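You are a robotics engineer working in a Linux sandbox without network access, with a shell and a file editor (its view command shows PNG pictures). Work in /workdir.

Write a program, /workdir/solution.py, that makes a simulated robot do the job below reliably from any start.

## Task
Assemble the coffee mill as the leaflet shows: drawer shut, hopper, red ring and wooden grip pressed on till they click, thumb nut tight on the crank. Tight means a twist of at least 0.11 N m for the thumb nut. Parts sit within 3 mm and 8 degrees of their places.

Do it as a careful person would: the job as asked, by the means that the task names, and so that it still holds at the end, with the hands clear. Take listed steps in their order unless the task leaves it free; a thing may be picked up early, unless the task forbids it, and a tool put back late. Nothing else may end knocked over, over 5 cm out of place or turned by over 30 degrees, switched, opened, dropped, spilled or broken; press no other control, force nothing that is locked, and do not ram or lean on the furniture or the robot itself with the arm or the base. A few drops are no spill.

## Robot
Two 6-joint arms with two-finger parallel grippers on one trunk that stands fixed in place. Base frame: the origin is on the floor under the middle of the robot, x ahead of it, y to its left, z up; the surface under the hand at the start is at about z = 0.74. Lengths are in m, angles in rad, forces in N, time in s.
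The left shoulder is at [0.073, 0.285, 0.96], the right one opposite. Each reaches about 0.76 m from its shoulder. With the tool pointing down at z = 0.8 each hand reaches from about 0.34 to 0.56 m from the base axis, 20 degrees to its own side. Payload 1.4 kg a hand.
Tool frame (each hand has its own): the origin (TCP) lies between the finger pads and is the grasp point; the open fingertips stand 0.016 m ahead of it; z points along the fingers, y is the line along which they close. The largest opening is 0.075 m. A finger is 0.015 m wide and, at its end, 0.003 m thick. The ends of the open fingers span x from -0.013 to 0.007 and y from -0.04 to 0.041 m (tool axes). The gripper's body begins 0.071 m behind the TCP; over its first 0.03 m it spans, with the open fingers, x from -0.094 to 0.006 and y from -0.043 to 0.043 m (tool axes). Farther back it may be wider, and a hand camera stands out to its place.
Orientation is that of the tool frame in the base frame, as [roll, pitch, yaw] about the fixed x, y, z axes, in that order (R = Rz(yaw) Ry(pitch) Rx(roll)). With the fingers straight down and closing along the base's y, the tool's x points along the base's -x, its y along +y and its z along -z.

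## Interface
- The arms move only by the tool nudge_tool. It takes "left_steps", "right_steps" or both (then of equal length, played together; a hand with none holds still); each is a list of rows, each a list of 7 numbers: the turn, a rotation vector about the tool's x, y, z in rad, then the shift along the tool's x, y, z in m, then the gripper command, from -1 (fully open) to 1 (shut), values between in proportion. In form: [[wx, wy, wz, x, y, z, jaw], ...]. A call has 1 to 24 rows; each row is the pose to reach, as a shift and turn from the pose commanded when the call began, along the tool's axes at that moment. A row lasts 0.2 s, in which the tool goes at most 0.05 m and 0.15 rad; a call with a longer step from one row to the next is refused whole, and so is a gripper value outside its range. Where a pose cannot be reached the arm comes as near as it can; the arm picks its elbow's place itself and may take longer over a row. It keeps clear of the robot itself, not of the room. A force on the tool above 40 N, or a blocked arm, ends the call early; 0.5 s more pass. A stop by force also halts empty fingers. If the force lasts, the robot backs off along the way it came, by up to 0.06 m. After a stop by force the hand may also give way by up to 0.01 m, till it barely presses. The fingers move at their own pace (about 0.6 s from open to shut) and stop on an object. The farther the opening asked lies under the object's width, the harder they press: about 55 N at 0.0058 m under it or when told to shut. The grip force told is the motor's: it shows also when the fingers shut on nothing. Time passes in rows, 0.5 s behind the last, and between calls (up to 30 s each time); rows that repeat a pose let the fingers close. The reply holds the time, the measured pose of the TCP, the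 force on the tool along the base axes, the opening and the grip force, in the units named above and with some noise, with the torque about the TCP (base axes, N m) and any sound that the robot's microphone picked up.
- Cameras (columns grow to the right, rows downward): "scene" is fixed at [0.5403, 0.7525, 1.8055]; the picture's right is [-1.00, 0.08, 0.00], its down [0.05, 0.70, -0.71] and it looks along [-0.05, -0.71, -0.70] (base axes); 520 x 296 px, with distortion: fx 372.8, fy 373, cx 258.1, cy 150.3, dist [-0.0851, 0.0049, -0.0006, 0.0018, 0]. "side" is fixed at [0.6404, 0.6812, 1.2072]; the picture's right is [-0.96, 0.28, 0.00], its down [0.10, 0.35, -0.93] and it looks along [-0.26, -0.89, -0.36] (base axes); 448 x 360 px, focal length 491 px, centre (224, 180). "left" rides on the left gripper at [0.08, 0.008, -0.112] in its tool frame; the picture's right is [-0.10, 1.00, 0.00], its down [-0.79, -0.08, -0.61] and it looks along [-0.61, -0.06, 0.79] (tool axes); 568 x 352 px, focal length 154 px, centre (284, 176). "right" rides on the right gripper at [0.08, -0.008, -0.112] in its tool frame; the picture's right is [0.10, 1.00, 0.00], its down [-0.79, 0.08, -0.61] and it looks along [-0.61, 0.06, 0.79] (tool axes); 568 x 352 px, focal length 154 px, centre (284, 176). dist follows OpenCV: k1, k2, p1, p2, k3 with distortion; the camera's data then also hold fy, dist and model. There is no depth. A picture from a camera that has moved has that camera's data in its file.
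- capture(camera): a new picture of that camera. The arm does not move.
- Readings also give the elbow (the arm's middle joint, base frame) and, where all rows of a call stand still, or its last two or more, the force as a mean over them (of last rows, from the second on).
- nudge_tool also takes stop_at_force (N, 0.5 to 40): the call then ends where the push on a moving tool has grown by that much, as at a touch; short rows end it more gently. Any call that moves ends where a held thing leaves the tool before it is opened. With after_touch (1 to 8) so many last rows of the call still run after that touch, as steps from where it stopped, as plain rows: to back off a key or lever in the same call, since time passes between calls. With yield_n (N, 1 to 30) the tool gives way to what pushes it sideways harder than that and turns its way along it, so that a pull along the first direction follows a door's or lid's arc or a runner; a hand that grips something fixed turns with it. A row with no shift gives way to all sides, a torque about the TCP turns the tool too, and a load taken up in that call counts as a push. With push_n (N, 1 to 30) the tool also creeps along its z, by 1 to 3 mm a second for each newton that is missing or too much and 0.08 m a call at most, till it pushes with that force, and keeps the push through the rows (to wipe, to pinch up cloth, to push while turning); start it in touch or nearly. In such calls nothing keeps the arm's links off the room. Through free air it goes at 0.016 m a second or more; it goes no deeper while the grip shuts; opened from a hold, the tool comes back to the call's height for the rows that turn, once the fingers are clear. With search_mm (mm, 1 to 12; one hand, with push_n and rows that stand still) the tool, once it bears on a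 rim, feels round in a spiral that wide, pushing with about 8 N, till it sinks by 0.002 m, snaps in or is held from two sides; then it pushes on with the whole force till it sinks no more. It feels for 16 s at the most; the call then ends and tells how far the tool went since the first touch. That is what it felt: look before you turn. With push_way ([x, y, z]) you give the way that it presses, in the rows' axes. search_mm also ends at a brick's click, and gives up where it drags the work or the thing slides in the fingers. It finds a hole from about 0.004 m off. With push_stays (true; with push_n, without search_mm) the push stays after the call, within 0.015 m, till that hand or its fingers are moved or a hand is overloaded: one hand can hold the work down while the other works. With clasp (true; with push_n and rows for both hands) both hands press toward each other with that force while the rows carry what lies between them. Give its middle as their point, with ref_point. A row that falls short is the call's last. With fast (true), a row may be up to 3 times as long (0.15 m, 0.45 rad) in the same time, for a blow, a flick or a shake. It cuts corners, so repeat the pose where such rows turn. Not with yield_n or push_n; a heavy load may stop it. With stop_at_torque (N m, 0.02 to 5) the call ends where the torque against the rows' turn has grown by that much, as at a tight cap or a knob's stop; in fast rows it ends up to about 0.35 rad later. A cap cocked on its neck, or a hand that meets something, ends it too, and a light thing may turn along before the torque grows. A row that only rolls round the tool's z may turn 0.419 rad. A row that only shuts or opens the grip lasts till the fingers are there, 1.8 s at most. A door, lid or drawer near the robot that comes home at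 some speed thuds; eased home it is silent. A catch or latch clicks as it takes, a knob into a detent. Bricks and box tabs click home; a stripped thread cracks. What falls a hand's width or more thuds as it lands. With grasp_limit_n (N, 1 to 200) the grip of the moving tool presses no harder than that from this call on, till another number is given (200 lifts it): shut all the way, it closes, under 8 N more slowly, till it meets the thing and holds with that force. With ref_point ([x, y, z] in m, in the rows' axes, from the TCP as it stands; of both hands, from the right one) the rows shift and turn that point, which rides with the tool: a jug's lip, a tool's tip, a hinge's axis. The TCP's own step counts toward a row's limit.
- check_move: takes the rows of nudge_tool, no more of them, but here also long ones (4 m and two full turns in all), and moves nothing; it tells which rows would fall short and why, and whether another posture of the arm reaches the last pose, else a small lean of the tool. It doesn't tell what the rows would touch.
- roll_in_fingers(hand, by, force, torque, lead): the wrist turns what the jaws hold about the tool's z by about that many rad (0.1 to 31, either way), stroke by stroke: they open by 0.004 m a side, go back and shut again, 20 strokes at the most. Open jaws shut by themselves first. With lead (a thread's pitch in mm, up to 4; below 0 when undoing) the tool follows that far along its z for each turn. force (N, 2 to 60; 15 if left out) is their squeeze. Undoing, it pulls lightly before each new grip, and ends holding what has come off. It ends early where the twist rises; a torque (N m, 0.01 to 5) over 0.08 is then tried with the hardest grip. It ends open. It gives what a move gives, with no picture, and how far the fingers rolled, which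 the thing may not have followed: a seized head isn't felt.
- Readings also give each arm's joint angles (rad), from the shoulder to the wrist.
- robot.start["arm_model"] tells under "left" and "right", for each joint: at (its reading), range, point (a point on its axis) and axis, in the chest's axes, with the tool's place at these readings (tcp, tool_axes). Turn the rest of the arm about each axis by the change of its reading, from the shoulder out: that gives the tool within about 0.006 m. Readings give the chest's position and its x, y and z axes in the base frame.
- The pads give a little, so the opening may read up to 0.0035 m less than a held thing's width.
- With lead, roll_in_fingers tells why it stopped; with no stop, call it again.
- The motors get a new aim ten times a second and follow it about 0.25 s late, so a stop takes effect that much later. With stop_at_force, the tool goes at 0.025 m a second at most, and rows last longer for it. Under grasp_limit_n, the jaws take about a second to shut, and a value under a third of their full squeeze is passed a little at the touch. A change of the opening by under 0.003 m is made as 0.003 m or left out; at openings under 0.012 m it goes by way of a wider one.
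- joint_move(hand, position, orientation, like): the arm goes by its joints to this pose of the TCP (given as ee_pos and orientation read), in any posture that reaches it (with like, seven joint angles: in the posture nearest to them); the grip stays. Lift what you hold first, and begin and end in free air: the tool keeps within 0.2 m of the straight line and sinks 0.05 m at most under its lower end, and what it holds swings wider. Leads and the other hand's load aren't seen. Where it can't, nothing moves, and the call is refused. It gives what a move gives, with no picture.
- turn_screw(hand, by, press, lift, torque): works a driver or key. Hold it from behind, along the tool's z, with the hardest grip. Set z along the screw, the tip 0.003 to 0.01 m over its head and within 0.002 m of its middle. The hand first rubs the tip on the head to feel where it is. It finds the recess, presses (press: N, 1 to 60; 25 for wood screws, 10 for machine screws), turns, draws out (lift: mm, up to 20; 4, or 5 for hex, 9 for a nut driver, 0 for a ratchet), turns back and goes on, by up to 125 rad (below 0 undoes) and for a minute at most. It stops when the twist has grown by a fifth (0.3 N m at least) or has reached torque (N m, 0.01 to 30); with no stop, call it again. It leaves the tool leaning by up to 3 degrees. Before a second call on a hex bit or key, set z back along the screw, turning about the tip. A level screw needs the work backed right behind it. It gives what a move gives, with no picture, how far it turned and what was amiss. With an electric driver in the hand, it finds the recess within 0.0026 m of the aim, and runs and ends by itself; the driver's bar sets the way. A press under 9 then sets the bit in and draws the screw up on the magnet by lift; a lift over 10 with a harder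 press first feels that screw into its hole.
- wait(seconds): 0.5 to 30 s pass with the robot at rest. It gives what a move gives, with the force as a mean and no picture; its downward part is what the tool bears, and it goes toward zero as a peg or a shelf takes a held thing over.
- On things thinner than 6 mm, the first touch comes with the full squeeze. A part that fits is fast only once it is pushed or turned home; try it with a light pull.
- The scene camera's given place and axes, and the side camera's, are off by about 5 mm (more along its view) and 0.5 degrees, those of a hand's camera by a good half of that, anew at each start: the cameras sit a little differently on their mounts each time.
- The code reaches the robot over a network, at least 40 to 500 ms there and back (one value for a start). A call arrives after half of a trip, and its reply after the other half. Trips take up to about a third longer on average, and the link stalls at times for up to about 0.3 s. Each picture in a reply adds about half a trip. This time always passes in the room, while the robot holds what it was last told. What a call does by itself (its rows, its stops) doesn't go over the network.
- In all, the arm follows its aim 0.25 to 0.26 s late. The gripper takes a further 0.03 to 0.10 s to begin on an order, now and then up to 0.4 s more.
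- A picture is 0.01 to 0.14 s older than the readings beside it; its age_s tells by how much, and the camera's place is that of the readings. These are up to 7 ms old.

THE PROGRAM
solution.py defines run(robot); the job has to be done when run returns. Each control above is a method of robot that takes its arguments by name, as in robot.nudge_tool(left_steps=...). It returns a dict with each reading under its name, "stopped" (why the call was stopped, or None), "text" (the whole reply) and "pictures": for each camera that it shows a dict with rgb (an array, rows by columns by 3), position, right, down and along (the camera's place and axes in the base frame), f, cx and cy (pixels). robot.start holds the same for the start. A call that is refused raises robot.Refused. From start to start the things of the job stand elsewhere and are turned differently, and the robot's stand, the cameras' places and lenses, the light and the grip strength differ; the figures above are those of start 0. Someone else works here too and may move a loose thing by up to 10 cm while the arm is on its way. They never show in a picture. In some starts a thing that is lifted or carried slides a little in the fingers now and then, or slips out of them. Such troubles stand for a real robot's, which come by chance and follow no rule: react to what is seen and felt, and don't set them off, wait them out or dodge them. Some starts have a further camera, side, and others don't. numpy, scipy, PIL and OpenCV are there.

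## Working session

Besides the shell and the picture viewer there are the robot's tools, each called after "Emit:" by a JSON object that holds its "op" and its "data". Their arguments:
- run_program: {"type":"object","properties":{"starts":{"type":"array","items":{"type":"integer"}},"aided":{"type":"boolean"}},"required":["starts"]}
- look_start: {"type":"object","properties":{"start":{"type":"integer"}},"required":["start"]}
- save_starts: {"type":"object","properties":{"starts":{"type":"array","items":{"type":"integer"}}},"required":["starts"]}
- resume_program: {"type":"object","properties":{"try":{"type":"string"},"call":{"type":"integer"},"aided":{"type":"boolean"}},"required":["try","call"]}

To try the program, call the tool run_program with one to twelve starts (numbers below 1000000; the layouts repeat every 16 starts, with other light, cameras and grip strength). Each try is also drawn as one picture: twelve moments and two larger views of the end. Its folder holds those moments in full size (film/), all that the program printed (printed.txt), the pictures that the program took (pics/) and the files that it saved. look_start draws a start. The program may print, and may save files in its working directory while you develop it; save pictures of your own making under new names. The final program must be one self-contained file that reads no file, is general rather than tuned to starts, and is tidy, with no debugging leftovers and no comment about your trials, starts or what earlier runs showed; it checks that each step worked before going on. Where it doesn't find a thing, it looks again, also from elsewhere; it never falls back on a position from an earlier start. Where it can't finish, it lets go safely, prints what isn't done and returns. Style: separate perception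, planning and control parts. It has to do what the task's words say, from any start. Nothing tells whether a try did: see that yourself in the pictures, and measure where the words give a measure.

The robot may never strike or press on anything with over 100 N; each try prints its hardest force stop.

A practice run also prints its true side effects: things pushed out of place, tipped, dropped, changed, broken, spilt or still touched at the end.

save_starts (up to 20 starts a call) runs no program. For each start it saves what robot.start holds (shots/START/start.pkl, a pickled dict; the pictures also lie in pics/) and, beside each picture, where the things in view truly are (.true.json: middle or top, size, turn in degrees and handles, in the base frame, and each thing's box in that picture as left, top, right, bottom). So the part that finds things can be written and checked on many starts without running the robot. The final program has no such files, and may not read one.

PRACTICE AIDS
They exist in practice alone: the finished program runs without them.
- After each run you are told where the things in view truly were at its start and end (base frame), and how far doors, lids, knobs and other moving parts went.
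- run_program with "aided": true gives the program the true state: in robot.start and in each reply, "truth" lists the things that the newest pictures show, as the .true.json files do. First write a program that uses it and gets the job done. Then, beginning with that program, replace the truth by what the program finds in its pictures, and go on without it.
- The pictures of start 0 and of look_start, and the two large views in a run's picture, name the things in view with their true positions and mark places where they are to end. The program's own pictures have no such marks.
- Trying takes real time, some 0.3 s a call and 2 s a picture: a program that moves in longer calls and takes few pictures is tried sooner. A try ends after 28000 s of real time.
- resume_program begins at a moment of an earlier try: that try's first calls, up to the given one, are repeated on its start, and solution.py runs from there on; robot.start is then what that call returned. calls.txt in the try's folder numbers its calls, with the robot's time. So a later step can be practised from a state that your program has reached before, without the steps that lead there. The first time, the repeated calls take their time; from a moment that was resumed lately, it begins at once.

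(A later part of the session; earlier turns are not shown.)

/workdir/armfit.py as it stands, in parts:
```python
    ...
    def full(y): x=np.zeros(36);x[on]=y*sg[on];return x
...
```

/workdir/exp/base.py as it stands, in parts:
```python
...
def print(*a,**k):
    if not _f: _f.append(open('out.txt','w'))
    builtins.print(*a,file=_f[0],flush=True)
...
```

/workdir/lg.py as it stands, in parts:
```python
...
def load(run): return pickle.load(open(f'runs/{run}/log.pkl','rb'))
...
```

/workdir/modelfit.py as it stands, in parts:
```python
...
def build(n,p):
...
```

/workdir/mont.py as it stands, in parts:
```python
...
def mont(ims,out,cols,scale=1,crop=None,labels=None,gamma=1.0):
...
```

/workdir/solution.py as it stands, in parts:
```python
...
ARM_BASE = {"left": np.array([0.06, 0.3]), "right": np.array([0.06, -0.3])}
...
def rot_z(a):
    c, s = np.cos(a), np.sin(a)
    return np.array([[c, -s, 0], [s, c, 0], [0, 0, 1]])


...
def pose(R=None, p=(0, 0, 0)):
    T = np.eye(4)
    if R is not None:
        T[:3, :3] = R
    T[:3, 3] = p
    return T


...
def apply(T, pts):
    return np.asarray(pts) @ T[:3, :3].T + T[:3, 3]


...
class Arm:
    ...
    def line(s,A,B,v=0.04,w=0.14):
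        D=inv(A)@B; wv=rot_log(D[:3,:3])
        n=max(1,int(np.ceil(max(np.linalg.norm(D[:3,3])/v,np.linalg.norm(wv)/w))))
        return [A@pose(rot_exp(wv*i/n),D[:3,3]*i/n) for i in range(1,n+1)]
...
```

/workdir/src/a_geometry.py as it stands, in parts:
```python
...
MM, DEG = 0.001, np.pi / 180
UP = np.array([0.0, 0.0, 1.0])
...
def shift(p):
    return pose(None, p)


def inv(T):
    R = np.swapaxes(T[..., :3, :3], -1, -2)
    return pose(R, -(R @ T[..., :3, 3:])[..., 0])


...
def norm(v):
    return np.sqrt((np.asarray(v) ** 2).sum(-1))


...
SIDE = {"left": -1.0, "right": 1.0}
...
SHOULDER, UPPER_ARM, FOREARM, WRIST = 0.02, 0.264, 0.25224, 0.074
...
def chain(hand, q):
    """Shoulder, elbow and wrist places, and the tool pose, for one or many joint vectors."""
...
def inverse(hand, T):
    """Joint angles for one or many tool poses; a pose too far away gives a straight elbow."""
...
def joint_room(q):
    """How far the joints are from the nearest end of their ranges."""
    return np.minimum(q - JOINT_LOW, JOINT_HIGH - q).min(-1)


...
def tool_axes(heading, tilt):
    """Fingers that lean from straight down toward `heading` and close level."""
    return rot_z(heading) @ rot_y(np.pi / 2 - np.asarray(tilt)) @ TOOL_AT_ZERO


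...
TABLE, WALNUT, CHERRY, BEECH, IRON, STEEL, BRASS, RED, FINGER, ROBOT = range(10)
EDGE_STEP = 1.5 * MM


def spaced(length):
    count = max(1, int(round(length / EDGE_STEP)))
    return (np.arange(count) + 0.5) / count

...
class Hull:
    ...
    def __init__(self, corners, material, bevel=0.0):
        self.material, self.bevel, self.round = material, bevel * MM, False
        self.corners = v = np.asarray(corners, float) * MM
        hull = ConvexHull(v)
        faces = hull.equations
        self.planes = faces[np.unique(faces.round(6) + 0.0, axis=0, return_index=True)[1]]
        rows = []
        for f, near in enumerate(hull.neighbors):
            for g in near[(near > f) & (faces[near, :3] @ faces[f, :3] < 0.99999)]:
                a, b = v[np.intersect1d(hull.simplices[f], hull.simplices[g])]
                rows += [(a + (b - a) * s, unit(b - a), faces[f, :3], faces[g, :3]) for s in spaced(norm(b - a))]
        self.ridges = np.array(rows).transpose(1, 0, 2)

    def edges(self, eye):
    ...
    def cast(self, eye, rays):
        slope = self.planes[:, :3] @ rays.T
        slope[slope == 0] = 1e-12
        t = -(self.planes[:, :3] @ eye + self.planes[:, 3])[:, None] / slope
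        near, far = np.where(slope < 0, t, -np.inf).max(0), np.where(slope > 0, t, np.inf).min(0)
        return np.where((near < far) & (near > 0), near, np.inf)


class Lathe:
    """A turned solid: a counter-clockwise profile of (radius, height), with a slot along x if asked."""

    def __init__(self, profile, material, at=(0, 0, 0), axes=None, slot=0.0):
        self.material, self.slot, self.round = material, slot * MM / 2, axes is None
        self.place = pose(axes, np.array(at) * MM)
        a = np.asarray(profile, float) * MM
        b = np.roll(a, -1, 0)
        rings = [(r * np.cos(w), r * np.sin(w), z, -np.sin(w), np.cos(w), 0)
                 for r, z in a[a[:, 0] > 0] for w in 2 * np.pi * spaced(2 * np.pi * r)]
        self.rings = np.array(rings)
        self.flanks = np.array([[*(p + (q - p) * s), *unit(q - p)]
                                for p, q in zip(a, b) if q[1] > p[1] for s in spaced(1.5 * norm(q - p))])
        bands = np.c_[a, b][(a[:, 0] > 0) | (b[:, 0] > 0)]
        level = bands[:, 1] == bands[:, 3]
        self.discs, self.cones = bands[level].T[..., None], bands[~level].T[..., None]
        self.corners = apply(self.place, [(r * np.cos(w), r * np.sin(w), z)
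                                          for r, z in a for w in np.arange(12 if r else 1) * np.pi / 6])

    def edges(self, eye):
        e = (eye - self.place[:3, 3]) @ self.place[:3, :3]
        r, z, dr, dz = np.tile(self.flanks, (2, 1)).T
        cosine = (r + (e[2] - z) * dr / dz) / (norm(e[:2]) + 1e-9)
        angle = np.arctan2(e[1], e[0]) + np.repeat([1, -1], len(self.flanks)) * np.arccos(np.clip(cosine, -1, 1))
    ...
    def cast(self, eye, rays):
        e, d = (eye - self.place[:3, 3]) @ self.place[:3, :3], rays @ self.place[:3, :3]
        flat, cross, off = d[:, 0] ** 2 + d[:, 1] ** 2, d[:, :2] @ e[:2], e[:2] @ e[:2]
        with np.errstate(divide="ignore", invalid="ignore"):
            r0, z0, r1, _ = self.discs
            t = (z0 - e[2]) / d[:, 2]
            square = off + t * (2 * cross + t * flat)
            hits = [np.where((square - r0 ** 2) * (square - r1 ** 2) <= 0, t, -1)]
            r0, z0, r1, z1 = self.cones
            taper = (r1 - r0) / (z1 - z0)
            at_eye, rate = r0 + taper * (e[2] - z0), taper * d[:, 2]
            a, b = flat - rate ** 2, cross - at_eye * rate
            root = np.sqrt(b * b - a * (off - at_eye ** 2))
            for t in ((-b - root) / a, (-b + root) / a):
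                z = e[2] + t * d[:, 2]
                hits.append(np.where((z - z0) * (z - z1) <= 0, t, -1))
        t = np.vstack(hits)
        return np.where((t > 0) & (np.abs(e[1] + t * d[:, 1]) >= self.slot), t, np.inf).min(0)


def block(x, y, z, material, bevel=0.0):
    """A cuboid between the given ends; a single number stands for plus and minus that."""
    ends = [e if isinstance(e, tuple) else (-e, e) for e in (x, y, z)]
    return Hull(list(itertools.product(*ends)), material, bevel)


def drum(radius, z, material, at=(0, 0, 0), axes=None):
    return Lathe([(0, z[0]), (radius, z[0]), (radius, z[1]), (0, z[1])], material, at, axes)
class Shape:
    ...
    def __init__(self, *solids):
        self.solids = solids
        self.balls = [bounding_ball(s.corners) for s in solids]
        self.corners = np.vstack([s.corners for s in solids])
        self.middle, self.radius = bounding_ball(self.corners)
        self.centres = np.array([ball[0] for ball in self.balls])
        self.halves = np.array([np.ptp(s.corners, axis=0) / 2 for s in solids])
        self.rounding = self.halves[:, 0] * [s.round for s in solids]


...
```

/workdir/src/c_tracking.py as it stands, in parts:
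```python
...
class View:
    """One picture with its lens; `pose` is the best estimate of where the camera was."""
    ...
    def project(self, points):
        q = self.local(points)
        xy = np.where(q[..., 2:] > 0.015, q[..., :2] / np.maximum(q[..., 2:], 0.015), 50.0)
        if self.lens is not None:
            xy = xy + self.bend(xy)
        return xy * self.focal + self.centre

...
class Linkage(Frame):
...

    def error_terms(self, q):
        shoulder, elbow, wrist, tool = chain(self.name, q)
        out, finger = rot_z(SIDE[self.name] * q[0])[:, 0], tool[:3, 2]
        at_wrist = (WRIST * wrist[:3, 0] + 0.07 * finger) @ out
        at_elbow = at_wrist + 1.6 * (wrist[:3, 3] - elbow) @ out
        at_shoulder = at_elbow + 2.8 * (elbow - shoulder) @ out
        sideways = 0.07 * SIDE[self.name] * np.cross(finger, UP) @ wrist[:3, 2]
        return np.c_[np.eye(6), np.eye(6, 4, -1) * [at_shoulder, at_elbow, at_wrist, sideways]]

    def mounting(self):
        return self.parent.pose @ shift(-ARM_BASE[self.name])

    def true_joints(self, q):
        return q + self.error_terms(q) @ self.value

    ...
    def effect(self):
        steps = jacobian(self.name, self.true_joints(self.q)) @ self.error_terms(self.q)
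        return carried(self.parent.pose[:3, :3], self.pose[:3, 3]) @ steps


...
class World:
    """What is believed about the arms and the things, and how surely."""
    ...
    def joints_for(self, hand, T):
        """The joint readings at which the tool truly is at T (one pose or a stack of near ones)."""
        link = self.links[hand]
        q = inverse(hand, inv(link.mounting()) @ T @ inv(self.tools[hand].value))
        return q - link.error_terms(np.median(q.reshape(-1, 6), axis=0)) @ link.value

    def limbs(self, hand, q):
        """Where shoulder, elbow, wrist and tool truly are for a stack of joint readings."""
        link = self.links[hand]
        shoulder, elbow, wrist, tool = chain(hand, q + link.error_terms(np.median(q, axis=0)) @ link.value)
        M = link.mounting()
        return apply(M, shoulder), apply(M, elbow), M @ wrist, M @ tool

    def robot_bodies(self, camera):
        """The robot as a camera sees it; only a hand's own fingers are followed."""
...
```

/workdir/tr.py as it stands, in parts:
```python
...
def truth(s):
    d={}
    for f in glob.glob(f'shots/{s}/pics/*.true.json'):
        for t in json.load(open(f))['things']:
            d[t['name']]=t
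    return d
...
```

```bash
cd /workdir; cat tr.py mont.py lg.py; cat exp/base.py; ls shots/0 shots/0/pics; python3 -c "
from tr import *
import json
t=truth(0)
for k,v in t.items(): print(k, json.dumps(v)[:400])
"
```

```text
import json,glob,pickle,sys
def truth(s):
    d={}
    for f in glob.glob(f'shots/{s}/pics/*.true.json'):
        for t in json.load(open(f))['things']:
            d[t['name']]=t
    return d
if __name__=='__main__':
  for s in range(16):
    d=truth(s)
    st=pickle.load(open(f'shots/{s}/start.pkl','rb'))
    print(s, st['left_ee_pos'], st['right_ee_pos'], st['chest position'], list(st['pictures']))
    for n,t in sorted(d.items()):
        print('   ',n,t['centre'],t['size'],t['yaw'],t['tilt'],t['foot_top_z'],{k:v for k,v in t.items() if k not in('name','centre','size','yaw','tilt','foot_top_z','box')})
import sys,cv2,numpy as np,glob
def mont(ims,out,cols,scale=1,crop=None,labels=None,gamma=1.0):
    o=[]
    for k,i in enumerate(ims):
        if isinstance(i,str): i=cv2.imread(i)
        if crop: i=i[crop[1]:crop[3],crop[0]:crop[2]]
        if gamma!=1: i=(255*(i/255.)**gamma).astype(np.uint8)
        i=cv2.resize(i,None,fx=scale,fy=scale,interpolation=cv2.INTER_CUBIC)
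        if labels: cv2.putText(i,str(labels[k]),(3,14),0,0.45,(255,0,255),1)
        o.append(i)
    H=max(i.shape[0] for i in o);W=max(i.shape[1] for i in o)
    o=[cv2.copyMakeBorder(i,0,H-i.shape[0],0,W-i.shape[1],0) for i in o]
    while len(o)%cols: o.append(o[0]*0)
    cv2.imwrite(out,np.vstack([np.hstack(o[i:i+cols]) for i in range(0,len(o),cols)]))
import pickle,numpy as np
def load(run): return pickle.load(open(f'runs/{run}/log.pkl','rb'))
def caps(run,tag=None): return [l for l in load(run) if l['kind']=='cap' and (tag is None or l['tag']==tag)]
def ims(run,tag): return [l['r']['pictures'][l['hand']]['rgb'][::-1,::-1,::-1].copy() for l in caps(run,tag)]
import pickle
np.set_printoptions(precision=4, suppress=True, linewidth=200)
LOG=[]
class Arm:
    def __init__(s, robot, hand):
        s.r=robot; s.h=hand; s.last=robot.start; s.cmd=s.meas(); s.jaw=-1
    def meas(s):
        return pose(Rotation.from_euler('xyz',s.last[s.h+'_orientation']).as_matrix(), s.last[s.h+'_ee_pos'])
    def q(s): return np.delete(s.last[s.h+'_joint angles'],2)
    def rows(s,Ts,**kw):
        for i in range(0,len(Ts),24):
            rows=[]
            for T in Ts[i:i+24]:
                D=inv(s.cmd)@T
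                rows.append([float(x) for x in [*rot_log(D[:3,:3]),*D[:3,3],s.jaw]])
            s.last=s.r.nudge_tool(**{s.h+'_steps':rows},**kw)
            s.cmd=T
            LOG.append(dict(kind='nudge',hand=s.h,cmd=T,r={k:v for k,v in s.last.items()}))
            if s.last['stopped']: print('STOPPED',s.last['stopped']); return False
        return True
    def line(s,A,B,v=0.04,w=0.14):
        D=inv(A)@B; wv=rot_log(D[:3,:3])
        n=max(1,int(np.ceil(max(np.linalg.norm(D[:3,3])/v,np.linalg.norm(wv)/w))))
        return [A@pose(rot_exp(wv*i/n),D[:3,3]*i/n) for i in range(1,n+1)]
    def go(s,*Ts,v=0.04,w=0.14,**kw):
        out=[];A=s.cmd
        for T in Ts: out+=s.line(A,T,v,w);A=T
        return s.rows(out,**kw)
    def err(s,tag=''):
        M=s.meas(); qc=inverse(s.h,s.cmd)
        print(tag,'t',s.last['time'],'dp',(M[:3,3]-s.cmd[:3,3])*1000,'dw',np.degrees(rot_log(M[:3,:3]@s.cmd[:3,:3].T)).round(2),'dq',None if qc is None else (inverse(s.h,M)-qc)*1000,'F',s.last[s.h+'_wrist_force'],s.last[s.h+'_wrist_torque'])
    def cap(s,cam=None,tag=''):
        r=s.r.capture(camera=cam or s.h); LOG.append(dict(kind='cap',hand=s.h,tag=tag,cmd=s.cmd,r=dict(r))); s.last=r; return r
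def save():
    pickle.dump(LOG,open('log.pkl','wb'))
CAMP={'left':np.array([.08,.008,-.112]),'right':np.array([.08,-.008,-.112])}
def view(hand,target,heading,tilt,dist,off=0.3):
    R=tool_axes(heading,tilt)
    d=R@[-np.sin(off),0,np.cos(off)]
    return pose(R,np.array(target)-d*dist-R@CAMP[hand])
def az(hand,p): 
    d=np.array(p[:2])-ARM_BASE[hand]; return np.arctan2(d[1],d[0])
rad=np.radians
def jpath(a,q1,v=0.045,w=0.14):
    q0=inverse(a.h,a.cmd)
    n=1
    while True:
        Ts=[forward(a.h,q0+(q1-q0)*i/n) for i in range(n+1)]
        ok=all(np.linalg.norm((inv(A)@B)[:3,3])<v and np.linalg.norm(rot_log((inv(A)@B)[:3,:3]))<w for A,B in zip(Ts,Ts[1:]))
        if ok: return Ts[1:]
        n+=1
def jgo(a,T,hold=0,**k):
    return a.rows(jpath(a,inverse(a.h,T),**k)+[T]*hold)
import builtins
_f=[]
def print(*a,**k):
    if not _f: _f.append(open('out.txt','w'))
    builtins.print(*a,file=_f[0],flush=True)
def lifted(h,T,z=.93):
    U=T.copy()
    while U[2,3]<z:
        V=U.copy();V[2,3]+=.01
        if margin(h,V)<.08:
            V[:3,:3]=V[:3,:3]@rot_y(-.05)
            if margin(h,V)<.08: break
        U=V
    return U
def hop(a,T,z=.93):
    U=lifted(a.h,a.cmd,z);V=lifted(a.h,T,z);c=a.cmd;Ts=[]
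    for X in (U,V,T):
        Ts+=jpath(a,inverse(a.h,X),v=.035);a.cmd=X
    a.cmd=c;a.rows(Ts+[T])
    if 'out of reach' in a.last['text']: print('SHORT'); a.cmd=a.meas()
shots/0:
pics
start.pkl

shots/0/pics:
000_left.json
000_left.png
000_left.true.json
000_right.json
000_right.png
000_right.true.json
000_scene.json
000_scene.png
000_scene.true.json
000_side.json
000_side.png
000_side.true.json
mill box {"name": "mill box", "centre": [0.486, -0.109, 0.788], "size": [0.128, 0.128, 0.096], "yaw": -149.0, "tilt": 0, "foot_top_z": [0.74, 0.836], "box": [247, 154, 291, 216]}
grounds drawer {"name": "grounds drawer", "centre": [0.597, -0.206, 0.762], "size": [0.078, 0.121, 0.045], "yaw": -35.0, "tilt": 0, "foot_top_z": [0.74, 0.785], "box": [248, 210, 258, 221]}
ring burr {"name": "ring burr", "centre": [0.668, 0.031, 0.75], "size": [0.052, 0.037, 0.02], "yaw": -127.0, "tilt": 0, "foot_top_z": [0.74, 0.76], "box": [303, 207, 316, 218]}
burr shaft {"name": "burr shaft", "centre": [0.693, -0.119, 0.807], "size": [0.025, 0.025, 0.124], "yaw": -164.0, "tilt": 0, "foot_top_z": [0.745, 0.868], "box": [268, 220, 274, 246]}
crank {"name": "crank", "centre": [0.291, -0.205, 0.752], "size": [0.088, 0.019, 0.024], "yaw": 149.0, "tilt": 0, "foot_top_z": [0.74, 0.764], "box": [198, 102, 210, 138]}
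bean hopper {"name": "bean hopper", "centre": [0.396, -0.322, 0.77], "size": [0.09, 0.089, 0.061], "yaw": -96.0, "tilt": 0, "foot_top_z": [0.74, 0.801], "box": [154, 153, 195, 185]}
grind ring {"name": "grind ring", "centre": [0.39, -0.604, 0.747], "size": [0.028, 0.028, 0.014], "yaw": -175.0, "tilt": 0, "foot_top_z": [0.74, 0.753], "box": [87, 167, 102, 177]}
thumb nut {"name": "thumb nut", "centre": [0.426, -0.441, 0.749], "size": [0.023, 0.023, 0.019], "yaw": 17.0, "tilt": 0, "foot_top_z": [0.74, 0.759], "box": [146, 171, 158, 180]}
wooden grip {"name": "wooden grip", "centre": [0.379, -0.536, 0.758], "size": [0.03, 0.03, 0.036], "yaw": -66.0, "tilt": 0, "foot_top_z": [0.74, 0.776], "box": [98, 162, 118, 176]}
leaflet {"name": "leaflet", "centre": [0.648, -0.492, 0.873], "size": [0.42, 0.193, 0.265], "yaw": -128.0, "tilt": 0, "foot_top_z": [0.74, 1.005], "box": [45, 183, 214, 312]}
```

View /workdir/start0/pics/000_side.png

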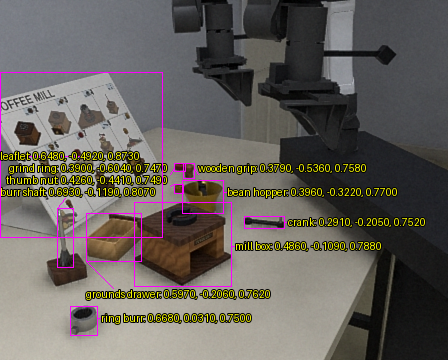

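```bash
cd /workdir; cat > build.sh <<'E'
#!/bin/bash
# usage: build.sh [extra files...]  -> solution.py (and lib.py without the extras)
cat src/[a-z]_*.py > lib.py
cat lib.py "$@" > solution.py
E
chmod +x build.sh; cp solution.py old/last_e5.py; cat src/[a-z]_*.py > lib.py
cat > tp.py <<'E'
import numpy as np
from lib import *
NAMES={'mill box':'box','grounds drawer':'drawer','ring burr':'burr','burr shaft':'shaft','shaft block':'stand','crank':'crank','bean hopper':'hopper','grind ring':'ring','thumb nut':'nut','wooden grip':'grip','leaflet':'leaflet'}
def tposes(things):
    d={}
    for t in things:
        d[NAMES[t['name']]]=pose(rot_z(t['yaw']*DEG),[t['centre'][0],t['centre'][1],t['foot_top_z'][0]])
    if 'shaft' in d and 'stand' not in d and d['shaft'][2,3]<.75:
        d['stand']=d['shaft'].copy(); d['stand'][2,3]=.74
    return d
def start_poses(s):
    from tr import truth
    return tposes(truth(s).values())
E
cat > top.py <<'E'
from tp import *
from mont import mont
ims=[]
S=330
def px(p): return (int(240-p[1]*S),int(320-p[0]*S))
for s in range(16):
    im=np.full((310,480,3),235,np.uint8)
    P=start_poses(s)
    for h in HANDS:
        for r in (.41,.485,.7): cv2.circle(im,px(ARM_BASE[h]),int(r*S),(200,200,200),1)
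    for n,T in P.items():
        if n=='leaflet': c=np.array([[-.21,-.096,0],[.21,-.096,0],[.21,.096,0],[-.21,.096,0]])
        else: c=SHAPES[n].corners
        q=cv2.convexHull(np.array([px(p) for p in apply(T,c)]))
        cv2.polylines(im,[q],True,(0,0,0),1)
        if n=='box': cv2.line(im,px(T[:3,3]),px(apply(T,[0,-.13,0])),(0,0,255),2)
        if n=='drawer': cv2.line(im,px(T[:3,3]),px(apply(T,[0,-.06,0])),(255,0,0),2)
        if n not in('stand','box','drawer','leaflet'): cv2.putText(im,n[0],tuple(np.array(px(T[:3,3]))+[4,-4]),0,.45,(0,120,0),1)
    ims.append(im)
mont(ims,'v/top.png',4,labels=range(16))
E
python3 top.py
```

```text
(no output)
```

View /workdir/v/top.png

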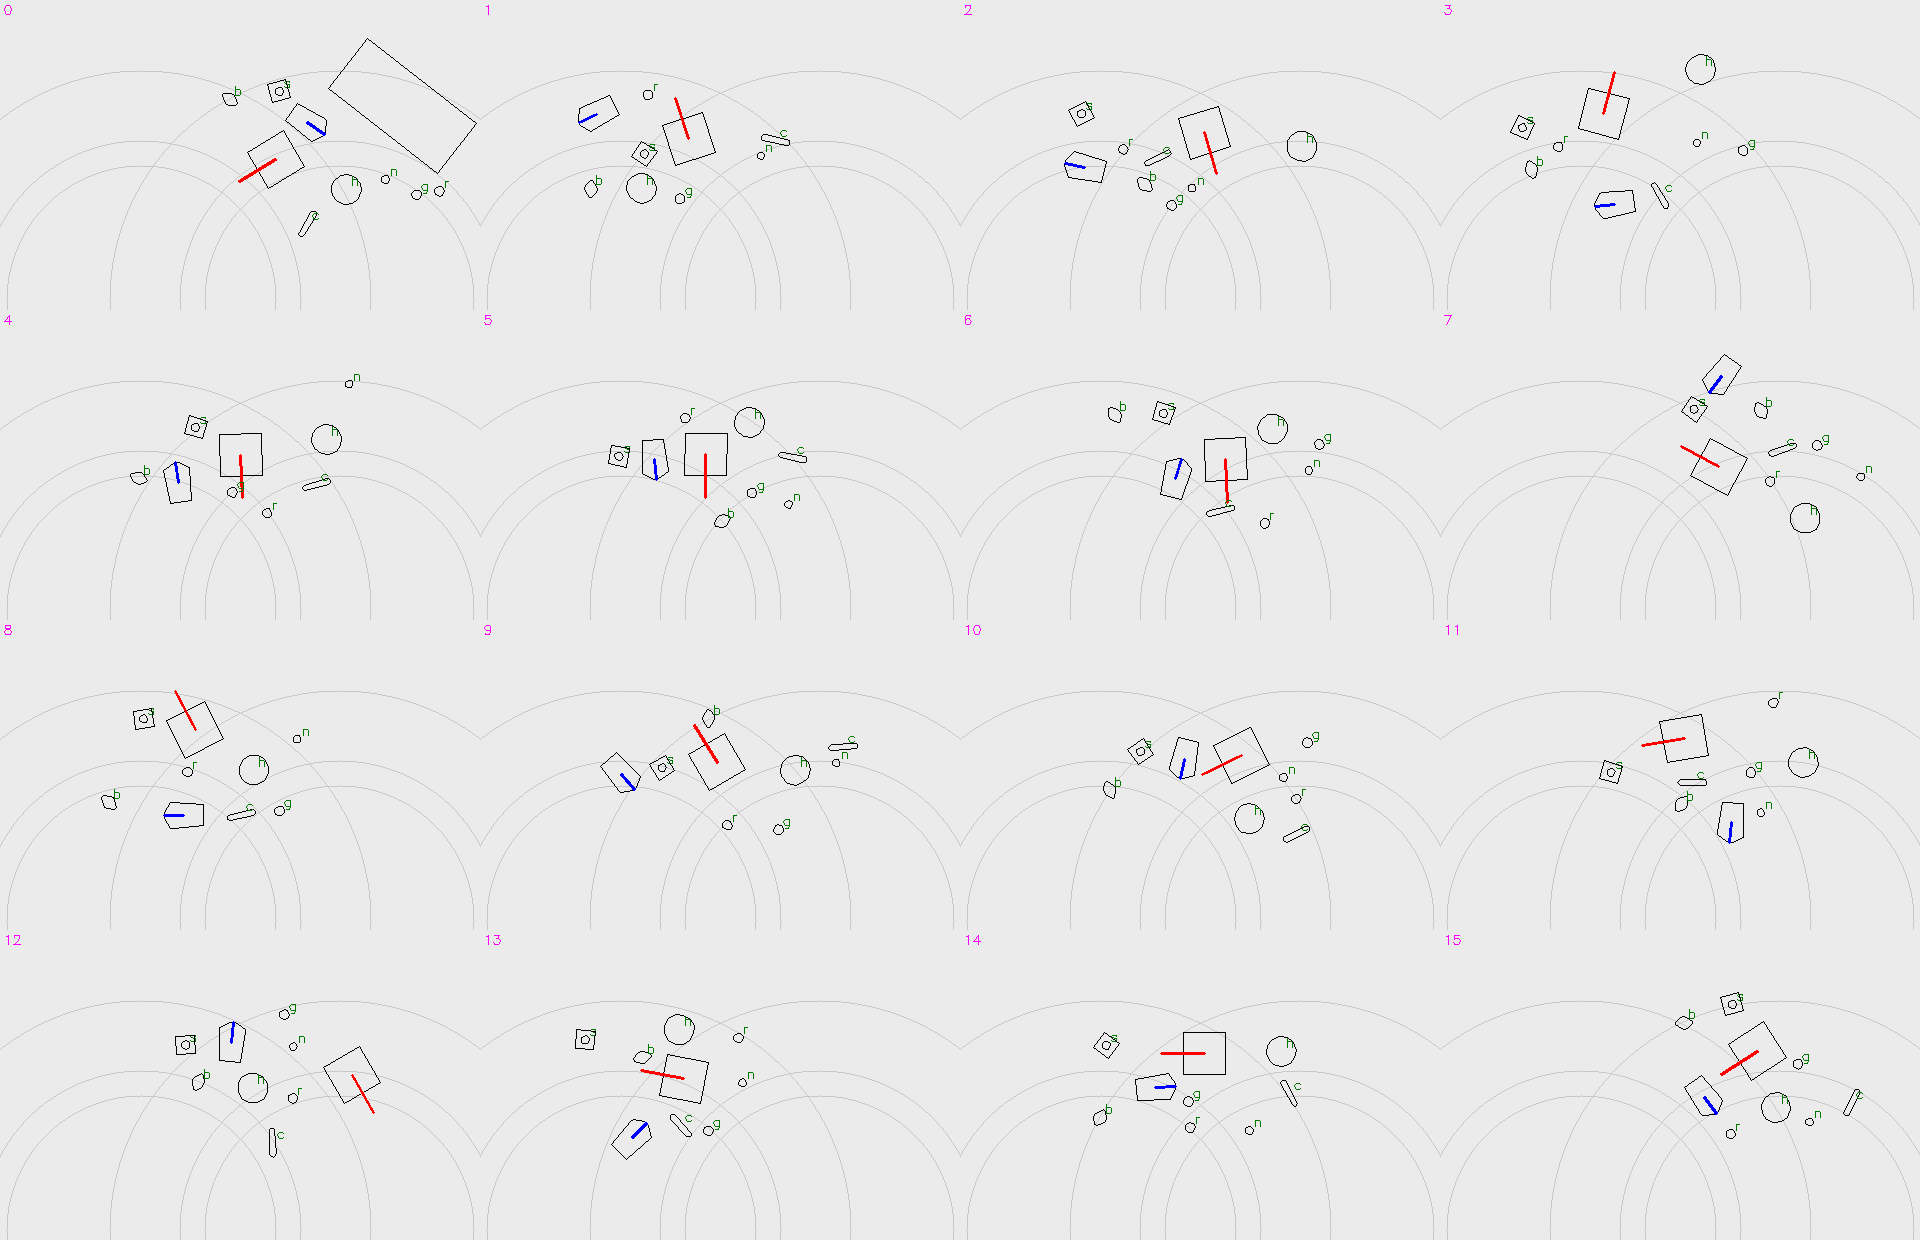

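```bash
cd /workdir
cat exp/e3.py; wc runs/005_start3/*.txt; head -c 3500 runs/005_start3/out.txt 2>/dev/null || head -c 3500 runs/005_start3/printed.txt
```

```text
def run(robot):
    a=Arm(robot,'right')
    p=[.42,-0.12,.92]
    T=pose(tool_axes(az('right',p),rad(25)),p)
    jgo(a,T,2); q=inverse('right',T)
    for d in list(range(0,40,3))+list(range(39,-40,-3))+list(range(-39,1,3)):
        a.rows([forward('right',q+d*1e-3)])
    for i in range(3): a.rows([a.cmd]*10)
    for d in [30,0,-30,0,100,0,-100,0]:
        jgo(a,forward('right',q+d*1e-3)); a.rows([a.cmd])
    save()
  75  300 1557 runs/005_start3/calls.txt
   0    0    0 runs/005_start3/printed.txt
  75  300 1557 total
```

```bash
cd /workdir; cat exp/e5.py | head -70; head -c 2500 runs/007_start8/out.txt
```

```text
def run(robot):
    A={h:Arm(robot,h) for h in SIDE};a=A['right'];b=A['left']
    jgo(b,pose(tool_axes(0,.2),[.3,.35,.97]))
    p=np.array([.42,-0.1,.93])
    T0=pose(tool_axes(az('right',p),rad(20)),p)
    jgo(a,T0,2);rng=np.random.default_rng(0)
    D=np.array([5,15,8,9,7,6])*1e-3
    for mode in ['lead','d1','d2','d1big','int']:
      for rep in range(4):
        T=T0.copy();T[:3,3]+=rng.uniform(-.012,.012,3);qt=inverse('right',T);off=np.zeros(6);es=[];sg=np.zeros(6)
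        for it in range(7):
            q=inverse('right',a.meas());e=qt-q
            if mode=='lead':
                s=np.where(abs(e)>.001,np.sign(e),sg)
                off=np.where(s==sg,off+e*.8,s*D*.7);sg=s
                a.rows([forward('right',qt+off)])
            elif mode=='int':
                if it: off+=e*.8
                a.rows([forward('right',qt+off)])
            else:
                if it: off+=e*.6
                n=1 if mode!='d2' else 2
                am=np.linspace(*((3,.6) if mode=='d1big' else (1.6,.5)),14//n if n==1 else 10)
                a.rows([forward('right',qt+off+D*[1,1,-1,-1,-1,1]*x*(-1)**i) for i,x in enumerate(am) for _ in range(n)]+[forward('right',qt+off)])
            d=(a.meas()[:3,3]-T[:3,3])*1e3;es.append('%.1f/%4.1f'%(np.hypot(*d[:2]),d[2]))
        print(mode,*es,(off*1e3).round(0))
    if 'truth' in robot.start and layout(robot)==5:
      p=np.array([.36,-.05,.97])
      for jaw in [1,0,-.5,-1]:
        a.jaw=b.jaw=jaw;a.rows([a.cmd]*4);b.rows([b.cmd]*4);a.cap(tag='jaw');b.cap(tag='jaw')
      for dh in [-90,-45,0,45,90]:
        jgo(a,pose(tool_axes(az('right',p)+rad(dh),rad(5)),p),2)
        jgo(b,view('left',p+[0.02,0,.06],az('left',p),rad(80),.24,.1),2);b.cap(tag='hand');b.cap('side',tag='hand')
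    save()
lead 2.0/ 2.3 0.5/-0.7 1.0/-1.5 1.5/-1.4 1.0/-0.2 0.6/ 1.0 1.2/ 0.8 [  3. -11.   6.  -8.  -5.  -4.]
lead 1.7/-4.0 1.2/ 1.2 1.4/ 0.8 1.6/ 0.2 0.6/-0.0 0.6/-0.9 0.7/-0.9 [  3.  13. -12.   7.   5.  -3.]
lead 2.9/-1.6 1.4/-0.5 1.4/ 0.7 0.9/ 0.6 0.6/-0.3 0.9/-0.1 0.7/ 0.3 [  3. -10.  -7.  -6.   5.  -4.]
lead 0.8/ 0.3 1.2/-1.8 0.8/-0.9 0.5/-0.7 1.6/ 0.2 0.9/ 0.1 1.4/ 0.3 [-3. 10. -6.  7. -7.  4.]
d1 0.7/-2.2 0.4/-1.5 0.5/-0.5 1.2/-0.0 0.7/-0.1 0.1/ 0.3 0.7/ 0.7 [-0. -5. -2.  1.  1.  2.]
d1 0.4/-1.8 0.6/-0.5 0.8/-0.7 0.9/ 0.4 0.2/ 0.7 0.8/ 0.0 1.0/-0.2 [ 0. -2. -2.  1.  0.  2.]
d1 0.6/-1.8 0.3/-1.2 0.4/-0.5 0.8/ 0.3 1.3/ 0.4 0.8/ 0.2 1.1/-0.3 [ 1. -4.  1. -1.  0.  1.]
d1 2.0/-3.1 0.1/-1.4 0.1/-0.0 1.3/ 0.9 0.9/ 0.6 0.9/ 0.1 0.7/ 0.5 [-1. -3. -2.  1. -1.  1.]
d2 1.1/-2.4 1.6/ 0.3 1.1/-0.1 1.1/-0.1 1.3/ 0.9 0.3/-0.0 1.1/-0.1 [-0. -2. -0. -1. -1.  2.]
d2 1.2/-0.7 0.4/-1.7 1.2/-0.2 1.3/-0.0 1.8/ 0.4 0.6/ 0.3 0.7/ 1.1 [ 0. -2. -1.  1. -1.  2.]
d2 1.8/-1.0 2.4/ 0.4 1.6/ 0.1 0.6/-1.5 1.3/ 0.6 0.5/-0.6 0.7/-0.6 [-1. -0. -4.  0. -1.  2.]
d2 1.9/-0.9 0.4/-0.1 0.3/-0.6 0.6/-0.6 0.5/-0.1 0.2/-0.0 1.1/ 0.9 [-1. -2. -2. -3. -2.  1.]
d1big 0.9/-1.5 0.7/ 0.3 0.7/-0.0 0.5/ 0.1 0.7/-0.3 0.3/ 0.2 0.6/-1.3 [-2. -1. -1. -2. -1.  1.]
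d1big 0.4/-1.7 2.1/-1.0 1.3/-0.5 0.9/ 1.0 0.8/-0.2 0.3/ 0.1 1.0/-0.3 [-1. -1. -3. -1. -3. -0.]
d1big 1.1/-2.8 0.8/ 0.0 1.1/-0.1 0.1/-0.1 0.7/ 0.3 0.4/ 0.7 0.6/ 0.5 [-1. -3.  0. -1. -2.  1.]
d1big 1.2/-2.4 0.8/ 0.6 0.6/ 1.1 0.6/-1.7 0.8/-0.1 1.1/ 0.0 1.1/-0.1 [-0. -5.  3. -3. -2. -1.]
int 1.6/-4.3 0.8/-2.8 1.0/ 2.1 0.8/ 1.3 0.8/ 1.3 0.7/ 1.2 0.7/ 1.3 [-1. -1. -2. -1. -3.  1.]
int 1.0/ 7.6 0.3/ 0.7 0.4/-0.8 0.3/-1.2 0.3/-1.2 0.4/-1.2 0.4/-1.1 [-3.  7.  2. -4. -5.  0.]
int 1.7/-5.5 1.5/ 1.9 0.3/ 1.6 0.1/ 1.4 1.8/-1.8 1.9/-1.8 1.8/-1.7 [ -3. -15.   9.  -9.  -5.  -2.]
int 4.6/ 2.2 1.0/-1.0 1.0/ 0.3 1.9/ 0.4 2.3/ 0.7 0.5/-2.0 0.1/-2.9 [ -1. -10.  16. -17.   1.   3.]
```

```bash
cd /workdir; python3 - <<'E'
import re
p='src/a_geometry.py'; s=open(p).read()
s=s.replace('''EDGE_STEP = 1.5 * MM


def spaced(length):
    count = max(1, int(round(length / EDGE_STEP)))
''','''EDGE_STEP, FEELER_STEP = 1.5 * MM, 9 * MM


def spaced(length, step=EDGE_STEP):
    count = max(1, int(round(length / step)))
''')
s=s.replace('''        rows = []
        for f, near''','''        rows, self.feelers = [], list(v)
        for f, near''')
s=s.replace('''for s in spaced(norm(b - a))]
        self.ridges''','''for s in spaced(norm(b - a))]
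                self.feelers += [a + (b - a) * s for s in spaced(norm(b - a), FEELER_STEP)]
        self.ridges''')
s=s.replace('''        return np.where((near < far) & (near > 0), near, np.inf)
''','''        return np.where((near < far) & (near > 0), near, np.inf)

    def distance(self, points):
        return (self.planes[:, :3] @ points.T + self.planes[:, 3:]).max(0)
''')
s=s.replace('''                                          for r, z in a for w in np.arange(12 if r else 1) * np.pi / 6])
''','''                                          for r, z in a for w in np.arange(12 if r else 1) * np.pi / 6])
        levels = [*a, *(p + (q - p) * s for p, q in zip(a, b) if q[1] - p[1] > 2 * FEELER_STEP
                        for s in spaced(q[1] - p[1], 2 * FEELER_STEP))]
        self.feelers = apply(self.place, [(r * np.cos(w), r * np.sin(w), z) for r, z in levels
                                          for w in 2 * np.pi * spaced(2 * np.pi * r + FEELER_STEP, FEELER_STEP)])
''')
s=s.replace('''        self.discs, self.cones = bands[level].T[..., None], bands[~level].T[..., None]
''','''        self.bands, self.discs, self.cones = (some.T[..., None] for some in (bands, bands[level], bands[~level]))
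''')
s=s.replace('''>= self.slot), t, np.inf).min(0)
''','''>= self.slot), t, np.inf).min(0)

    def distance(self, points):
        p = (points - self.place[:3, 3]) @ self.place[:3, :3]
        r0, z0, r1, z1 = self.bands
        r, z, dr, dz = norm(p[:, :2]) - r0, p[:, 2] - z0, r1 - r0, z1 - z0
        s = np.clip((r * dr + z * dz) / (dr * dr + dz * dz), 0, 1)
        crossings = (((z > 0) != (z > dz)) & ((z * dr - r * dz) * dz > 0)).sum(0)
        return np.hypot(r - s * dr, z - s * dz).min(0) * (1 - 2 * (crossings % 2))
''')
s=s.replace('''        self.centres = np.array([ball[0] for ball in self.balls])
        self.halves = np.array([np.ptp(s.corners, axis=0) / 2 for s in solids])
        self.rounding = self.halves[:, 0] * [s.round for s in solids]
''','''        self.half, self.height = np.ptp(self.corners, axis=0) / 2, self.corners[:, 2].max()
        self.feelers = np.vstack([s.feelers for s in solids])

    def gap_to(self, points, limit):
        """The least distance of each of the stacked point sets, up to `limit`."""
        gap = np.full(points.shape[:-1], limit)
        near = (np.abs(points - self.middle) < self.half + limit).all(-1)
        if near.any():
            gap[near] = np.min([s.distance(points[near]) for s in self.solids], axis=0, initial=limit)
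        return gap.min(-1)


def gaps(moving, fixed, limit):
    """For each of the stacked poses of the moving shapes: the least distance to a fixed one, up to `limit`."""
    least = np.full(len(moving[0][1]), limit)
    for a, poses in moving:
        middles = apply(poses, a.middle[None])
        for b, T, *_ in fixed:
            near = np.flatnonzero((norm(middles[:, 0] - apply(T, b.middle)) < a.radius + b.radius + limit) & (least > 0))
            if len(near):
                near = near[b.gap_to(apply(inv(T), middles[near]), a.radius + limit) < a.radius + limit]
            if len(near):
                a_in_b = inv(T) @ poses[near]
                least[near] = np.min([least[near], b.gap_to(apply(a_in_b, a.feelers), limit),
                                      a.gap_to(apply(inv(a_in_b), b.feelers), limit)], axis=0)
    return least
''')
open(p,'w').write(s)

p='src/c_tracking.py'; s=open(p).read()
old=s[s.index('    def error_terms(self, q):'):s.index('    def mounting(self):')]
new='''    def sag(self, q):
        """The lever arms of the weights that bend the second to the fifth joint."""
        shoulder, elbow, wrist, tool = chain(self.name, q)
        out, finger = rot_z(SIDE[self.name] * q[..., 0])[..., 0], tool[..., :3, 2]
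        at_wrist = ((WRIST * wrist[..., :3, 0] + 0.07 * finger) * out).sum(-1)
        at_elbow = at_wrist + 1.6 * ((wrist[..., :3, 3] - elbow) * out).sum(-1)
        at_shoulder = at_elbow + 2.8 * ((elbow - shoulder) * out).sum(-1)
        sideways = 0.07 * SIDE[self.name] * (np.cross(finger, UP) * wrist[..., :3, 2]).sum(-1)
        return np.stack([at_shoulder, at_elbow, at_wrist, sideways], -1)

    def misreading(self, q):
        return self.value[:6] + (self.sag(q) * self.value[6:]) @ np.eye(4, 6, 1)

'''
s=s.replace(old,new)
s=s.replace("return q + self.error_terms(q) @ self.value","return q + self.misreading(q)")
s=s.replace("@ self.error_terms(self.q)","@ np.c_[np.eye(6), np.eye(6, 4, -1) * self.sag(self.q)]")
s=s.replace("return q - link.error_terms(np.median(q.reshape(-1, 6), axis=0)) @ link.value","return q - link.misreading(q - link.misreading(q))")
s=s.replace("(one pose or a stack of near ones)","(one pose or a stack)")
s=s.replace("chain(hand, q + link.error_terms(np.median(q, axis=0)) @ link.value)","chain(hand, link.true_joints(q))")
open(p,'w').write(s)
E
./build.sh; cp old/last_e5.py solution.py; python3 - <<'E'
from lib import *
print({n:len(s.feelers) for n,s in SHAPES.items()}, [len(s.feelers) for s in (FINGERS[1],PALM,HAND_CAMERA,WRIST_MOTORS,LIMB,TRUNK)])
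np.set_printoptions(precision=2,suppress=True,linewidth=200)
rs=np.array([.25,.3,.34,.36,.38,.4,.42,.45])
print(rs)
for tilt in (0,10,20,30):
  for z in (.90,.925,.945,.97,1.0):
    print(tilt,z,joint_room(inverse('right',pose(tool_axes(0,tilt*DEG),np.c_[.06+rs,-.3+0*rs,z+0*rs]))))
E
```

```text
{'box': 738, 'drawer': 188, 'burr': 147, 'shaft': 89, 'stand': 64, 'hopper': 269, 'ring': 30, 'crank': 88, 'nut': 32, 'grip': 47} [227, 338, 120, 164, 674, 572]
[0.25 0.3  0.34 0.36 0.38 0.4  0.42 0.45]
0 0.9 [0.53 0.49 0.43 0.39 0.34 0.28 0.21 0.03]
0 0.925 [ 0.43  0.39  0.34  0.3   0.25  0.19  0.11 -0.2 ]
0 0.945 [ 0.35  0.32  0.26  0.22  0.17  0.1   0.01 -0.24]
0 0.97 [ 0.26  0.22  0.16  0.12  0.06 -0.02 -0.14 -0.28]
0 1.0 [ 0.14  0.1   0.03 -0.02 -0.08 -0.2  -0.36 -0.33]
10 0.9 [0.64 0.69 0.65 0.63 0.59 0.55 0.51 0.42]
10 0.925 [0.6  0.59 0.56 0.53 0.5  0.46 0.41 0.32]
10 0.945 [0.52 0.51 0.48 0.45 0.42 0.38 0.33 0.23]
10 0.97 [0.42 0.41 0.38 0.36 0.32 0.28 0.23 0.1 ]
10 1.0 [ 0.3   0.29  0.26  0.23  0.2   0.15  0.08 -0.2 ]
20 0.9 [0.48 0.66 0.82 0.86 0.84 0.82 0.78 0.72]
20 0.925 [0.56 0.73 0.78 0.77 0.75 0.72 0.69 0.63]
20 0.945 [0.63 0.71 0.7  0.69 0.67 0.65 0.62 0.55]
20 0.97 [0.58 0.61 0.6  0.59 0.57 0.55 0.52 0.45]
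20 1.0 [0.46 0.49 0.48 0.47 0.45 0.43 0.39 0.32]
30 0.9 [0.32 0.48 0.62 0.7  0.78 0.87 0.96 1.02]
30 0.925 [0.41 0.55 0.69 0.77 0.85 0.94 0.96 0.92]
30 0.945 [0.48 0.62 0.76 0.83 0.92 0.91 0.89 0.85]
30 0.97 [0.49 0.7  0.82 0.82 0.82 0.81 0.79 0.75]
30 1.0 [0.5  0.68 0.7  0.7  0.7  0.69 0.67 0.63]
```

```bash
cd /workdir; cat > t1.py <<'E'
from tp import *
import pickle
from mont import mont
ims=[]
for s in (0,3,9,12):
    st=pickle.load(open(f'shots/{s}/start.pkl','rb'))
    w=World(st)
    for cam in ('scene',):
        v=View(cam,st['pictures'][cam]); im=cv2.resize((255*(st['pictures'][cam]['rgb'][...,::-1]/255.)**.6).astype(np.uint8),None,fx=2,fy=2,interpolation=cv2.INTER_CUBIC)
        for b in w.robot_bodies(cam)[:1]+[Body(SHAPES['box'],shift([.30,0,.74]),None)]:
            for p in v.project(apply(b.pose,b.shape.feelers[::2])):
                cv2.circle(im,tuple((p*2+.5).astype(int)),0,(0,0,255),-1)
        c=(v.project(np.array([[.42,0,.85]]))[0]*2).astype(int)
        ims.append(im[max(0,c[1]-230):c[1]+230,max(0,c[0]-370):c[0]+370])
mont(ims,'v/a.png',2)
E
python3 t1.py
```

```text
(no output)
```

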